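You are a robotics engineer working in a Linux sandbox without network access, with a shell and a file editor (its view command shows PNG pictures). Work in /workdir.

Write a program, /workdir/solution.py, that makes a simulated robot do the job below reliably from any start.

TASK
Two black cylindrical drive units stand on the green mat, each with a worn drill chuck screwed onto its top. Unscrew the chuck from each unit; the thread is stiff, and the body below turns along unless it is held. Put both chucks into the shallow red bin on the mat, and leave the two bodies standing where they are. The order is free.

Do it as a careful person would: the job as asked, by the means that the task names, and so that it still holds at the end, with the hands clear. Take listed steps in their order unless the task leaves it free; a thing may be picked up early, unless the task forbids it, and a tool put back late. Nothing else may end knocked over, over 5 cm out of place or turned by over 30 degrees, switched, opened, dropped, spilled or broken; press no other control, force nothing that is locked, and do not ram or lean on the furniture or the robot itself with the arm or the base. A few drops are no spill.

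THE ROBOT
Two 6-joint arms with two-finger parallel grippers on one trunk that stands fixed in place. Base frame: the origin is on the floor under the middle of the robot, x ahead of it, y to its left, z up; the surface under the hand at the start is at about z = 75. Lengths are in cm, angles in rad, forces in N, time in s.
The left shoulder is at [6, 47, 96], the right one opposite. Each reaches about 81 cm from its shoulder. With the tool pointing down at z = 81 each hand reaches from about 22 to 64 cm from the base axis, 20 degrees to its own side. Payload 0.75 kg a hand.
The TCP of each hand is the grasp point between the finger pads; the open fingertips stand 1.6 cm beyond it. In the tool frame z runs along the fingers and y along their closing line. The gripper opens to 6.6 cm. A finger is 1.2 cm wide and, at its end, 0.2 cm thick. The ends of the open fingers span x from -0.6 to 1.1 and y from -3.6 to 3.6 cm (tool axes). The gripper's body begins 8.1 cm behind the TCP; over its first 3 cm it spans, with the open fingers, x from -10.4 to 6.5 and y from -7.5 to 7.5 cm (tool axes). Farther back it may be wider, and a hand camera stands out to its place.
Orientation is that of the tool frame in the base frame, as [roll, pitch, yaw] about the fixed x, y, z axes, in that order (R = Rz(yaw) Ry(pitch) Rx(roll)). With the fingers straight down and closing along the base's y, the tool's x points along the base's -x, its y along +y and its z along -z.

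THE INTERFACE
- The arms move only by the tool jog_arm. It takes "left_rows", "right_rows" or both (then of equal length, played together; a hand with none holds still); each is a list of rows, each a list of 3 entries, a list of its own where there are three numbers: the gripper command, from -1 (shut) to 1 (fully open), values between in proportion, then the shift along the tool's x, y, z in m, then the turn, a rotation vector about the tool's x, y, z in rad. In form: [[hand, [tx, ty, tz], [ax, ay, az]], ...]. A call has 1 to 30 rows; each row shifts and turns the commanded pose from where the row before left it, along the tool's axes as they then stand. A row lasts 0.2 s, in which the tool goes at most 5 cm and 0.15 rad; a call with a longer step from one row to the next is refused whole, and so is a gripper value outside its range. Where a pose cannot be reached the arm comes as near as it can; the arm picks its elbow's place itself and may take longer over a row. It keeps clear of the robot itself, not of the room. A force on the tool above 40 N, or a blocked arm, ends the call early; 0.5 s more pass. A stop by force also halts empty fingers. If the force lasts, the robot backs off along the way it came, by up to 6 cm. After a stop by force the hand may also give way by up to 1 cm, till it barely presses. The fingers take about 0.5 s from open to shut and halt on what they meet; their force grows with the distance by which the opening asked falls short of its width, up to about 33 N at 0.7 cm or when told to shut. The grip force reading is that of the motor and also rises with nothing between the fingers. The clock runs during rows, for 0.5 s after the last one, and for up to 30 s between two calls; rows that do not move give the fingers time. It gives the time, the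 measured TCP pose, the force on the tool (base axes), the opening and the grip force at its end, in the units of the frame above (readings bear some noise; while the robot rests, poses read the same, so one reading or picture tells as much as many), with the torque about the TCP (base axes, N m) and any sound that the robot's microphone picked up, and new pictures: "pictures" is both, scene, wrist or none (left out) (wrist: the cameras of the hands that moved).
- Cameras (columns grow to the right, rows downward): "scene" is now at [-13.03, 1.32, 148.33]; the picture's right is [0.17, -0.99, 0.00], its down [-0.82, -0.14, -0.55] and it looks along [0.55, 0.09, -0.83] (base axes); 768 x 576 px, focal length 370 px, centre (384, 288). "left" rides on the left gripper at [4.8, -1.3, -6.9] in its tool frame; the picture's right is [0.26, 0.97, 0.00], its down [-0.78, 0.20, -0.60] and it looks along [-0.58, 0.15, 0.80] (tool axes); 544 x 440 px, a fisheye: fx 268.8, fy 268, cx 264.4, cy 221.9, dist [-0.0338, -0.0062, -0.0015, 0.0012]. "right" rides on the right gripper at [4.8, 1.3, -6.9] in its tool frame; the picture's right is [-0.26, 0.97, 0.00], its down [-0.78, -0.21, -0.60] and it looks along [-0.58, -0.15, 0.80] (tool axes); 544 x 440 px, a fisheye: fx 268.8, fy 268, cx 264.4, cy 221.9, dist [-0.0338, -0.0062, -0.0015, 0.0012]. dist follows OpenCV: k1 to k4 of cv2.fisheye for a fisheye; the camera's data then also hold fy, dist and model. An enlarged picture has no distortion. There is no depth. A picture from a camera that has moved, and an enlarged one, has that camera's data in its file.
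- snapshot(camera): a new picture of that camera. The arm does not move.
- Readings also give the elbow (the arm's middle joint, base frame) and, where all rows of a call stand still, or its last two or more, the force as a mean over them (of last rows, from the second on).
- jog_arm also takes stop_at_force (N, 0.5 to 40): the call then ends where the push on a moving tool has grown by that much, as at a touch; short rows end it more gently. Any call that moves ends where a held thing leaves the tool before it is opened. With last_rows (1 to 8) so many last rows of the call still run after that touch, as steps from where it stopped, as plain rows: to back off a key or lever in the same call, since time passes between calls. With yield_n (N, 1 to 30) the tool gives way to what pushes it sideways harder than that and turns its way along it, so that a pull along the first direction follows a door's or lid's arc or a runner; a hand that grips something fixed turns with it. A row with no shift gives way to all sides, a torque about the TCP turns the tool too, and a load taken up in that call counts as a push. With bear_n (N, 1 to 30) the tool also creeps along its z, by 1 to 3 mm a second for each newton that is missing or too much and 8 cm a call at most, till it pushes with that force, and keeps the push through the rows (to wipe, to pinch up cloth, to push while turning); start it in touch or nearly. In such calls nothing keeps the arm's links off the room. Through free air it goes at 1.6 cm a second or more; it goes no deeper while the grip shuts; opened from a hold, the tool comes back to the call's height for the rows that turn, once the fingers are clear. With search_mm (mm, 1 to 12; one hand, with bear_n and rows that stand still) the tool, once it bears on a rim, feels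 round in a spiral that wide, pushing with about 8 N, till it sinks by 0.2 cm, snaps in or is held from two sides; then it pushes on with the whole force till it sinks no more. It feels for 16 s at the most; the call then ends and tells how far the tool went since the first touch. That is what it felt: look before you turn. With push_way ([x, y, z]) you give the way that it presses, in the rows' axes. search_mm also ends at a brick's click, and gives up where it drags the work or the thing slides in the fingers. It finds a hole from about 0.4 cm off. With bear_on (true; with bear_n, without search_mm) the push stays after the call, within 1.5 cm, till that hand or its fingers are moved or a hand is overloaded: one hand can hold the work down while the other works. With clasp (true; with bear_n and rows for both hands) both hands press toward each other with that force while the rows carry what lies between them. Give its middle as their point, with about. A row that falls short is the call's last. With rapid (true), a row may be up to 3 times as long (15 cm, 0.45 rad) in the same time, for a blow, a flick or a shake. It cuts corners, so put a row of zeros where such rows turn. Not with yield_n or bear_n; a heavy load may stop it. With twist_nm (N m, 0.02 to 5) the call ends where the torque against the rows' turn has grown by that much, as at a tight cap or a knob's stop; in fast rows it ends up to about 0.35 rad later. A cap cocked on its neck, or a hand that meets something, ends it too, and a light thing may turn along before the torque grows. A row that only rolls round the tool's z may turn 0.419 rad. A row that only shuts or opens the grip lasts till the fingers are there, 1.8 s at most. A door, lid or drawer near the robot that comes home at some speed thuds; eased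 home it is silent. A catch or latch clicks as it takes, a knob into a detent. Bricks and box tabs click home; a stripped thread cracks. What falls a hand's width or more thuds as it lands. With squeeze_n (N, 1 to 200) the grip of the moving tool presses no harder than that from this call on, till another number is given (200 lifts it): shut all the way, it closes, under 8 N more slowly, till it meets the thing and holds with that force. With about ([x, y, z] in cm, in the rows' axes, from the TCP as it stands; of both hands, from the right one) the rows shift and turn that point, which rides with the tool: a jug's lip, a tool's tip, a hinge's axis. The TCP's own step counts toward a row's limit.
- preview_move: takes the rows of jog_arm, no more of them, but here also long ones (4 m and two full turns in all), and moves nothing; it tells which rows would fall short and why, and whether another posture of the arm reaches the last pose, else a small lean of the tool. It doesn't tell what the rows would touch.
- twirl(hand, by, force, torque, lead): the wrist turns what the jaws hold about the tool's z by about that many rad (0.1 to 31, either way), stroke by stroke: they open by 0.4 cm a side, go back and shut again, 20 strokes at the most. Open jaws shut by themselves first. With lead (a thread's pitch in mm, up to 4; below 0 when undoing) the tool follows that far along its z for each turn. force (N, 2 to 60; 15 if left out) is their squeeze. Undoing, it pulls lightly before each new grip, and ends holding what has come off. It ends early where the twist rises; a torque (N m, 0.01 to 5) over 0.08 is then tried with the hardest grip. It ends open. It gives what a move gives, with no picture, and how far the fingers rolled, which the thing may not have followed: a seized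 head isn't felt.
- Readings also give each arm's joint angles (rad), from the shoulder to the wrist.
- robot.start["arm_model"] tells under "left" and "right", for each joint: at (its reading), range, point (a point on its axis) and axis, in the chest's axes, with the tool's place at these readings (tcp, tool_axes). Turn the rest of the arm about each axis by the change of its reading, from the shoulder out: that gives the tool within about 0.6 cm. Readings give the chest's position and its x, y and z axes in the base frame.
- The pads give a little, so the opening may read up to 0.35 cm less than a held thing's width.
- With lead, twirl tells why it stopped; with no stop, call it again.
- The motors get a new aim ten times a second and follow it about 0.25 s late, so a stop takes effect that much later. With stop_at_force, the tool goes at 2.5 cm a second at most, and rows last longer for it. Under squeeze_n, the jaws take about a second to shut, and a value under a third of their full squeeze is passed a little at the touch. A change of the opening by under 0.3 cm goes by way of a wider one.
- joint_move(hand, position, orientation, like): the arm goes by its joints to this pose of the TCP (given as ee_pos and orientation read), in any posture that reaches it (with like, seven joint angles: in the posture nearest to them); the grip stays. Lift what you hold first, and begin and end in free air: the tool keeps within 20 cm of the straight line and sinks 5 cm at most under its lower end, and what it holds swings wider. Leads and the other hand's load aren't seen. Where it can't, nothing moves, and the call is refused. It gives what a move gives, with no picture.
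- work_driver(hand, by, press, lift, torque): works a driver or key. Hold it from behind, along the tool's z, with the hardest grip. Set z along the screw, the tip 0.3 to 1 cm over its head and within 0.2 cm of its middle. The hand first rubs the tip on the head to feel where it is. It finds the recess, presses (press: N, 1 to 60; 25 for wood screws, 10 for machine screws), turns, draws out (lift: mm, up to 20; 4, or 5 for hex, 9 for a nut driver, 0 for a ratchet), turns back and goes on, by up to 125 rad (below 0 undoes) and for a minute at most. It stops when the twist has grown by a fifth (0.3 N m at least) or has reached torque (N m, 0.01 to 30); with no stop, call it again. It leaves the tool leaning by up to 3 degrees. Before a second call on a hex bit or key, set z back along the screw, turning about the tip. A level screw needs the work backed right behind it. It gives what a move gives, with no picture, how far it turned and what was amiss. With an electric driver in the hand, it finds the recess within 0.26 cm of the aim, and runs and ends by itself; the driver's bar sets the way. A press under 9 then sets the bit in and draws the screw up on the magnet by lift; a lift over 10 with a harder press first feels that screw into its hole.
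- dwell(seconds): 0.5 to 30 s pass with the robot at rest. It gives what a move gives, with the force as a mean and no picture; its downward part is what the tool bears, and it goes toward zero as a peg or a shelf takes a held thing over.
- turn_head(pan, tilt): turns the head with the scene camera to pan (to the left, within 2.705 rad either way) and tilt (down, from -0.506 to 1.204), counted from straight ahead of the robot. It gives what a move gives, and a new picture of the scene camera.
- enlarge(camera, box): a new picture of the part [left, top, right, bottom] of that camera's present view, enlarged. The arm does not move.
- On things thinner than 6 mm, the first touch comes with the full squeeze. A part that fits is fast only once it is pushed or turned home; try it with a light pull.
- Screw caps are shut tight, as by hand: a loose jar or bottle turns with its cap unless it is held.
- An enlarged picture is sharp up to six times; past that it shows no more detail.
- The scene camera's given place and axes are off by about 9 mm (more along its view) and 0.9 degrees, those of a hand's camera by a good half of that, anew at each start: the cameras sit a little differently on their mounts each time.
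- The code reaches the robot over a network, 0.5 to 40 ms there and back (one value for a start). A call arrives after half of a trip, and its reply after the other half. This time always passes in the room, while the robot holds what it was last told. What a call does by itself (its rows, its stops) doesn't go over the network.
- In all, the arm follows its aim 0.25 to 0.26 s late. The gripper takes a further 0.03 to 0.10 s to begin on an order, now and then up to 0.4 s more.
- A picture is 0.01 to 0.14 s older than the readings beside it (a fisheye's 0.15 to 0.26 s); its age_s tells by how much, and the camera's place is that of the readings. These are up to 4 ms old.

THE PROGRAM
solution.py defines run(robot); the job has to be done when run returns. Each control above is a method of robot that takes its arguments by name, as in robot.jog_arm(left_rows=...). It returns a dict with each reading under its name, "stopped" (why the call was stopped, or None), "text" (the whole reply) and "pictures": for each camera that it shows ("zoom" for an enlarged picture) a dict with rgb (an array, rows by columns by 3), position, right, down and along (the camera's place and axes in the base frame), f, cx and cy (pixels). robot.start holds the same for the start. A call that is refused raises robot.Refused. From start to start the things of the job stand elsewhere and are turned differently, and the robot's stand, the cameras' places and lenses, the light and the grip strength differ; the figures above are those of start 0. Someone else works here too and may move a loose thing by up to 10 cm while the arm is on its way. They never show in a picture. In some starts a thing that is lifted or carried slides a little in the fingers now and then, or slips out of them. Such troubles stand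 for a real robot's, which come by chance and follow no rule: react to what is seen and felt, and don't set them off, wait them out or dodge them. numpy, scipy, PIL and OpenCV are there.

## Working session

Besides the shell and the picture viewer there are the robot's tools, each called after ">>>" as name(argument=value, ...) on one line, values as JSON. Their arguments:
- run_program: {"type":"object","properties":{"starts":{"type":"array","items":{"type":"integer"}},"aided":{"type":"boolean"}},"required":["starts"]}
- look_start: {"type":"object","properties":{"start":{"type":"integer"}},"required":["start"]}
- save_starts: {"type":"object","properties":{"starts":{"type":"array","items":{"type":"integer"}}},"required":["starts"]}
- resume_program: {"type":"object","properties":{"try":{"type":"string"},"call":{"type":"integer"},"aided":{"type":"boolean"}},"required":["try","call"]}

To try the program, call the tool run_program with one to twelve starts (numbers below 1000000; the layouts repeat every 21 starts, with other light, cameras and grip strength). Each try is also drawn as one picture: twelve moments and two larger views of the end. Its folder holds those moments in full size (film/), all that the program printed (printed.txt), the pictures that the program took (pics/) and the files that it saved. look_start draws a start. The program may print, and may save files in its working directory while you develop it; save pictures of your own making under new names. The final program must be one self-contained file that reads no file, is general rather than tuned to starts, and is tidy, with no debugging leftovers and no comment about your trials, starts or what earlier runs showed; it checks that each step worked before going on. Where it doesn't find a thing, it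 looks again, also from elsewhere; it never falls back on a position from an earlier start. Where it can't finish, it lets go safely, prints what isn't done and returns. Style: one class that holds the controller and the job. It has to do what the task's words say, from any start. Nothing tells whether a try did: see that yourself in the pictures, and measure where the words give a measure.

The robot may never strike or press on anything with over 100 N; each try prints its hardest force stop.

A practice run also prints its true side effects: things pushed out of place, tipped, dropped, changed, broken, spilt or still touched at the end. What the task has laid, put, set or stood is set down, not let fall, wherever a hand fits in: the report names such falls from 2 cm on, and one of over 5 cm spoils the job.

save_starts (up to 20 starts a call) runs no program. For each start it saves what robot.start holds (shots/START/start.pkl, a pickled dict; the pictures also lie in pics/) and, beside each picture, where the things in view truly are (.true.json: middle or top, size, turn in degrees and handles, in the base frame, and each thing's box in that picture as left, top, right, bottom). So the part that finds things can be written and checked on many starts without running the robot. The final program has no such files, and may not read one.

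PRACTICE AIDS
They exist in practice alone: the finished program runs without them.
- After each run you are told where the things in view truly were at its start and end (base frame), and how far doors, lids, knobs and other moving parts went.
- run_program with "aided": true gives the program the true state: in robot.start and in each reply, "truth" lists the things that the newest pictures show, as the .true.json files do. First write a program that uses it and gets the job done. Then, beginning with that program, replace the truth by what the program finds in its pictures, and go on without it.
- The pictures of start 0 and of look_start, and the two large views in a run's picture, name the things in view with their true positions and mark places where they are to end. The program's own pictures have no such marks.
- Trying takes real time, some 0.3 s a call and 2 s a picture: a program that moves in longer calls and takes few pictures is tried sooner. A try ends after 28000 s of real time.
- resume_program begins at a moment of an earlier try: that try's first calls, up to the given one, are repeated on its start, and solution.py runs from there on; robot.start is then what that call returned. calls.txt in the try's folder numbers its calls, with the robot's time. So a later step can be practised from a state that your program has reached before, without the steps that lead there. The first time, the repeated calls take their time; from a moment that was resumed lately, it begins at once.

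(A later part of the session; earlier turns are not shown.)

>>> run_program(starts=[253,257,258,259,245,246,248,249,250,265,276,264])

```text
start 253: the program ran to its end; ended at 681 s after 398 calls; force stops 0; side effects: none; picture: runs/048_start253/film.png
truly, at the start (base frame, cm): drive unit middle [52.1, -17.0, 78.6], turned -87.0 degrees; keyless chuck middle [52.1, -17.0, 85.5], turned -87.0 degrees; parts bin middle [34.1, 3.5, 77.2], turned 86.0 degrees; drive unit middle [61.3, -5.5, 78.6], turned 35.0 degrees; keyless chuck middle [61.3, -5.5, 85.5], turned 35.0 degrees
truly, at the end (base frame, cm): drive unit middle [53.0, -16.9, 78.6], turned -84.0 degrees; keyless chuck middle [35.5, -2.1, 77.4], turned 45.0 degrees; parts bin middle [34.1, 3.6, 77.2], turned 86.0 degrees; drive unit middle [62.7, -5.3, 78.6], turned 36.0 degrees; keyless chuck middle [33.1, 9.1, 77.3], turned -172.0 degrees
Both chucks are in the bin, and the bodies are in their places.

start 257: the program ran to its end; ended at 761 s after 421 calls; force stops 0; side effects: none; picture: runs/048_start257/film.png
truly, at the start (base frame, cm): drive unit middle [50.8, 1.0, 78.6], turned 44.0 degrees; keyless chuck middle [50.8, 1.0, 85.5], turned 44.0 degrees; parts bin middle [40.1, -23.6, 77.3], turned -53.0 degrees; drive unit middle [69.4, -23.4, 78.6], turned -26.0 degrees; keyless chuck middle [69.4, -23.4, 85.5], turned -26.0 degrees
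truly, at the end (base frame, cm): drive unit middle [51.7, 0.8, 78.6], turned 47.0 degrees; keyless chuck middle [35.9, -20.3, 77.5], turned -146.0 degrees; parts bin middle [40.0, -23.7, 77.3], turned -53.0 degrees; drive unit middle [69.4, -23.4, 78.6], turned -28.0 degrees; keyless chuck middle [42.6, -27.5, 77.4], turned -161.0 degrees
A step failed: the right hand has lost sight of its part
Both chucks are in the bin, and the bodies are in their places.

start 258: the program ran to its end; ended at 733 s after 431 calls; force stops 0; side effects: none; picture: runs/048_start258/film.png
truly, at the start (base frame, cm): drive unit middle [58.7, 1.0, 78.6], turned 12.0 degrees; keyless chuck middle [58.7, 1.0, 85.5], turned 12.0 degrees; parts bin middle [36.8, -5.5, 77.2], turned 180.0 degrees; drive unit middle [52.0, 9.8, 78.6], turned 155.0 degrees; keyless chuck middle [52.0, 9.8, 85.5], turned 155.0 degrees
truly, at the end (base frame, cm): drive unit middle [59.0, 0.0, 78.6], turned 13.0 degrees; keyless chuck middle [42.1, -7.1, 77.3], turned 21.0 degrees; parts bin middle [36.8, -5.5, 77.2], turned -180.0 degrees; drive unit middle [52.5, 9.4, 78.6], turned 156.0 degrees; keyless chuck middle [31.7, -5.3, 77.4], turned 43.0 degrees
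Both chucks are in the bin, and the bodies are in their places.

start 259: the program ran to its end; ended at 652 s after 387 calls; force stops 0; side effects: none; picture: runs/048_start259/film.png
truly, at the start (base frame, cm): drive unit middle [41.0, 17.3, 78.6], turned 152.0 degrees; keyless chuck middle [41.0, 17.3, 85.5], turned 152.0 degrees; parts bin middle [40.8, -4.8, 77.2], turned -143.0 degrees; drive unit middle [57.8, -1.1, 78.6], turned -40.0 degrees; keyless chuck middle [57.8, -1.1, 85.5], turned -40.0 degrees
truly, at the end (base frame, cm): drive unit middle [41.3, 17.5, 78.6], turned 154.0 degrees; keyless chuck middle [43.0, -0.6, 77.3], turned -153.0 degrees; parts bin middle [40.8, -4.8, 77.2], turned -143.0 degrees; drive unit middle [57.9, -0.8, 78.6], turned -40.0 degrees; keyless chuck middle [37.6, -4.8, 77.3], turned 32.0 degrees
Both chucks are in the bin, and the bodies are in their places.

start 245: the program ran to its end; ended at 864 s after 492 calls; force stops 0; side effects: none; picture: runs/048_start245/film.png
truly, at the start (base frame, cm): drive unit middle [59.1, 8.9, 78.6], turned 154.0 degrees; keyless chuck middle [59.1, 8.9, 85.5], turned 154.0 degrees; parts bin middle [38.1, -0.9, 77.3], turned -87.0 degrees; drive unit middle [61.5, -19.9, 78.6], turned -151.0 degrees; keyless chuck middle [61.5, -19.9, 85.5], turned -151.0 degrees
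truly, at the end (base frame, cm): drive unit middle [59.7, 9.3, 78.6], turned 161.0 degrees; keyless chuck middle [37.1, 5.8, 77.4], turned 180.0 degrees; parts bin middle [38.1, -0.7, 77.3], turned -87.0 degrees; drive unit middle [61.5, -19.7, 78.6], turned -149.0 degrees; keyless chuck middle [37.3, -0.6, 77.4], turned 23.0 degrees
A step failed: the right hand has lost sight of its part
Both chucks are in the bin, and the bodies are in their places.

start 246: the program ran to its end; ended at 538 s after 316 calls; force stops 0; side effects: none; picture: runs/048_start246/film.png
truly, at the start (base frame, cm): drive unit middle [51.2, 11.2, 78.6], turned -22.0 degrees; keyless chuck middle [51.2, 11.2, 85.5], turned -22.0 degrees; parts bin middle [37.9, -10.8, 77.2], turned -98.0 degrees; drive unit middle [53.9, -6.8, 78.6], turned 46.0 degrees; keyless chuck middle [53.9, -6.8, 85.5], turned 46.0 degrees
truly, at the end (base frame, cm): drive unit middle [51.4, 11.2, 78.6], turned -22.0 degrees; keyless chuck middle [40.9, -4.7, 77.4], turned 155.0 degrees; parts bin middle [37.9, -10.7, 77.2], turned -98.0 degrees; drive unit middle [53.6, -6.6, 78.6], turned 46.0 degrees; keyless chuck middle [35.9, -11.9, 78.4], turned 144.0 degrees
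Both chucks are in the bin, and the bodies are in their places.

start 248: the program ran to its end; ended at 623 s after 371 calls; force stops 0; side effects: none; picture: runs/048_start248/film.png
truly, at the start (base frame, cm): drive unit middle [61.0, 27.8, 78.6], turned 25.0 degrees; keyless chuck middle [61.0, 27.8, 85.5], turned 25.0 degrees; parts bin middle [38.2, 24.6, 77.3], turned 122.0 degrees; drive unit middle [56.9, 0.9, 78.6], turned 4.0 degrees; keyless chuck middle [56.9, 0.9, 85.5], turned 4.0 degrees
truly, at the end (base frame, cm): drive unit middle [61.7, 28.3, 78.6], turned 30.0 degrees; keyless chuck middle [35.9, 30.2, 77.5], turned -171.0 degrees; parts bin middle [37.9, 25.2, 77.3], turned 122.0 degrees; drive unit middle [57.0, 0.5, 78.6], turned 5.0 degrees; keyless chuck middle [42.7, 21.2, 77.4], turned 17.0 degrees
Both chucks are in the bin, and the bodies are in their places.

start 249: the program ran to its end; ended at 757 s after 442 calls; force stops 0; side effects: none; picture: runs/048_start249/film.png
truly, at the start (base frame, cm): drive unit middle [60.3, 8.9, 78.6], turned -147.0 degrees; keyless chuck middle [60.3, 8.9, 85.5], turned -147.0 degrees; parts bin middle [37.4, -1.0, 77.3], turned 56.0 degrees; drive unit middle [54.5, -24.8, 78.6], turned -176.0 degrees; keyless chuck middle [54.5, -24.8, 85.5], turned -176.0 degrees
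truly, at the end (base frame, cm): drive unit middle [60.7, 8.6, 78.6], turned -145.0 degrees; keyless chuck middle [35.3, -5.8, 77.5], turned 2.0 degrees; parts bin middle [37.4, -1.0, 77.3], turned 56.0 degrees; drive unit middle [55.0, -24.8, 78.6], turned -177.0 degrees; keyless chuck middle [39.7, 3.7, 77.4], turned -67.0 degrees
Both chucks are in the bin, and the bodies are in their places.

start 250: the program ran to its end; ended at 692 s after 394 calls; force stops 0; side effects: none; picture: runs/048_start250/film.png
truly, at the start (base frame, cm): drive unit middle [62.0, 9.9, 78.6], turned -141.0 degrees; keyless chuck middle [62.0, 9.9, 85.5], turned -141.0 degrees; parts bin middle [37.2, -15.9, 77.3], turned -87.0 degrees; drive unit middle [59.5, -4.4, 78.6], turned -100.0 degrees; keyless chuck middle [59.5, -4.4, 85.5], turned -100.0 degrees
truly, at the end (base frame, cm): drive unit middle [62.4, 10.0, 78.6], turned -142.0 degrees; keyless chuck middle [37.4, -9.8, 77.4], turned 7.0 degrees; parts bin middle [37.2, -15.7, 77.3], turned -87.0 degrees; drive unit middle [58.6, -4.1, 78.6], turned -100.0 degrees; keyless chuck middle [38.0, -17.5, 77.4], turned -1.0 degrees
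A step failed: the right hand has lost sight of its part
A step failed: a pose is out of reach
Both chucks are in the bin, and the bodies are in their places.

start 265: the program ran to its end; ended at 716 s after 421 calls; force stops 0; side effects: none; picture: runs/048_start265/film.png
truly, at the start (base frame, cm): drive unit middle [56.6, -5.5, 78.6], turned -114.0 degrees; keyless chuck middle [56.6, -5.5, 85.5], turned -114.0 degrees; parts bin middle [37.9, -15.0, 77.3], turned -64.0 degrees; drive unit middle [58.7, -27.7, 78.6], turned 80.0 degrees; keyless chuck middle [58.7, -27.7, 85.5], turned 80.0 degrees
truly, at the end (base frame, cm): drive unit middle [57.1, -5.2, 78.6], turned -113.0 degrees; keyless chuck middle [35.5, -9.2, 77.5], turned 21.0 degrees; parts bin middle [38.0, -15.0, 77.3], turned -64.0 degrees; drive unit middle [58.6, -27.2, 78.6], turned 81.0 degrees; keyless chuck middle [38.2, -16.3, 77.4], turned -156.0 degrees
Both chucks are in the bin, and the bodies are in their places.

start 276: the program ran to its end; ended at 990 s after 550 calls; force stops 0; side effects: none; picture: runs/048_start276/film.png
truly, at the start (base frame, cm): drive unit middle [55.5, 18.0, 78.6], turned -153.0 degrees; keyless chuck middle [55.5, 18.0, 85.5], turned -153.0 degrees; parts bin middle [40.8, 3.3, 77.3], turned -111.0 degrees; drive unit middle [55.5, 5.0, 78.6], turned 105.0 degrees; keyless chuck middle [55.5, 5.0, 85.5], turned 105.0 degrees
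truly, at the end (base frame, cm): drive unit middle [56.5, 18.0, 78.6], turned -146.0 degrees; keyless chuck middle [40.3, -3.0, 77.4], turned 65.0 degrees; parts bin middle [40.7, 3.2, 77.3], turned -110.0 degrees; drive unit middle [55.7, 3.9, 78.6], turned 106.0 degrees; keyless chuck middle [44.4, 6.7, 77.4], turned -92.0 degrees
A step failed: the right hand has lost sight of its part
Both chucks are in the bin, and the bodies are in their places.

start 264: the program ran to its end; ended at 712 s after 405 calls; force stops 0; side effects: none; picture: runs/048_start264/film.png
truly, at the start (base frame, cm): drive unit middle [66.8, 22.0, 78.6], turned 116.0 degrees; keyless chuck middle [66.8, 22.0, 85.5], turned 116.0 degrees; parts bin middle [38.5, 10.2, 77.3], turned 127.0 degrees; drive unit middle [58.4, -13.1, 78.6], turned -142.0 degrees; keyless chuck middle [58.4, -13.1, 85.5], turned -142.0 degrees
truly, at the end (base frame, cm): drive unit middle [67.3, 21.8, 78.6], turned 117.0 degrees; keyless chuck middle [37.2, 11.7, 77.5], turned 146.0 degrees; parts bin middle [38.5, 10.2, 77.3], turned 127.0 degrees; drive unit middle [58.5, -12.9, 78.6], turned -140.0 degrees; keyless chuck middle [44.3, 6.0, 77.4], turned -76.0 degrees
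Both chucks are in the bin, and the bodies are in their places.
```

```bash
cd /workdir; md5sum solution.py dev/final_046.py runs/048_start264/solution.py; grep -nE '\bopen\(|imwrite|pickle|truth|TODO|Dbg' solution.py; grep -nE '^(class|import|from) |^def run' solution.py
```

```text
df8d2ec7da59e980cad41089f56a57e5  solution.py
df8d2ec7da59e980cad41089f56a57e5  dev/final_046.py
df8d2ec7da59e980cad41089f56a57e5  runs/048_start264/solution.py
6:import cv2
7:import numpy as np
8:from scipy.optimize import minimize
9:from scipy.spatial.transform import Rotation
848:class Job:
1385:def run(robot):
```

View /workdir/runs/048_start265/film.png

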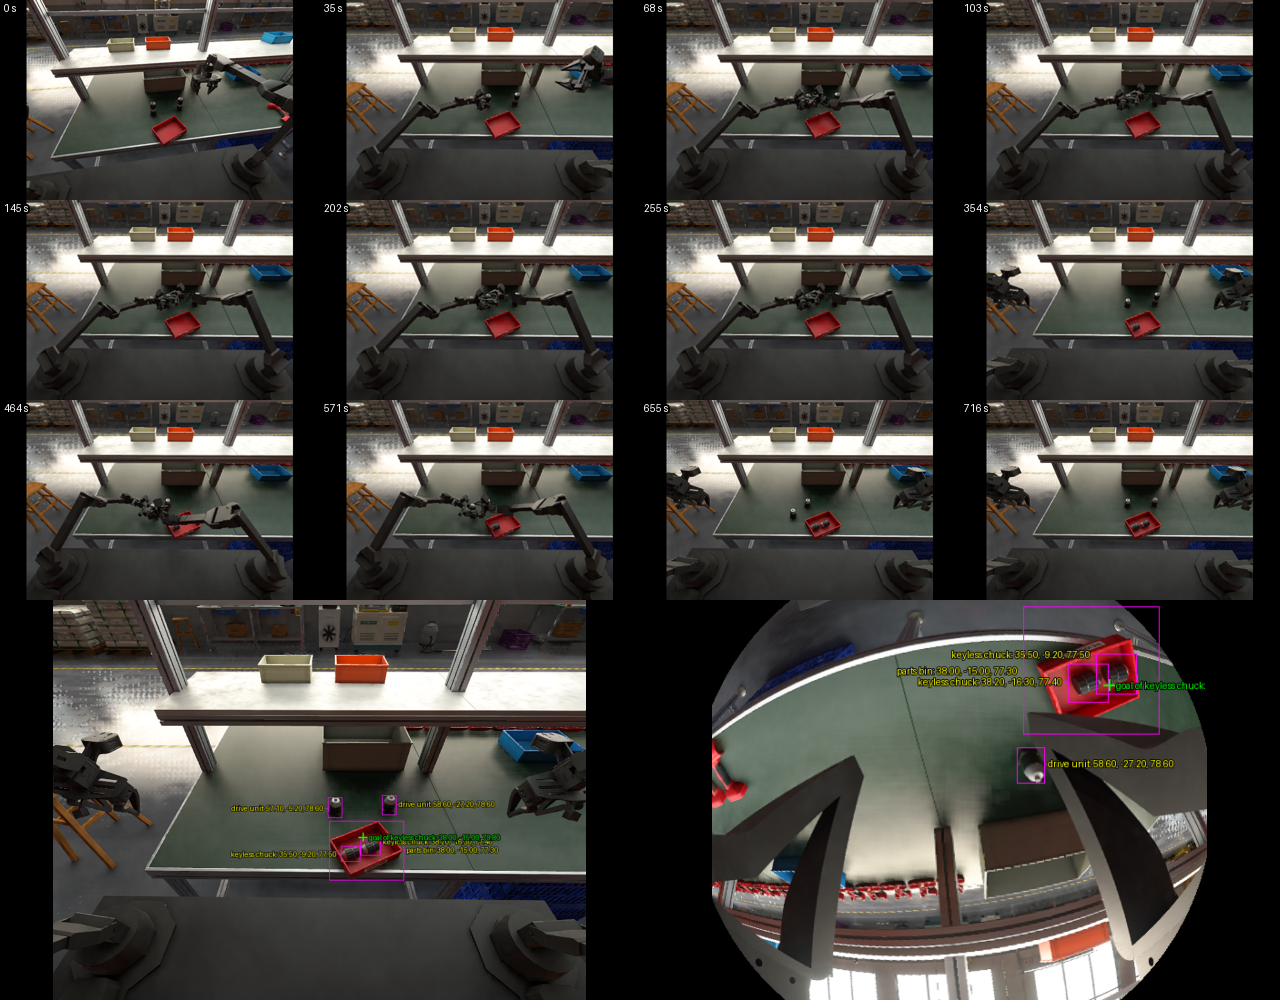

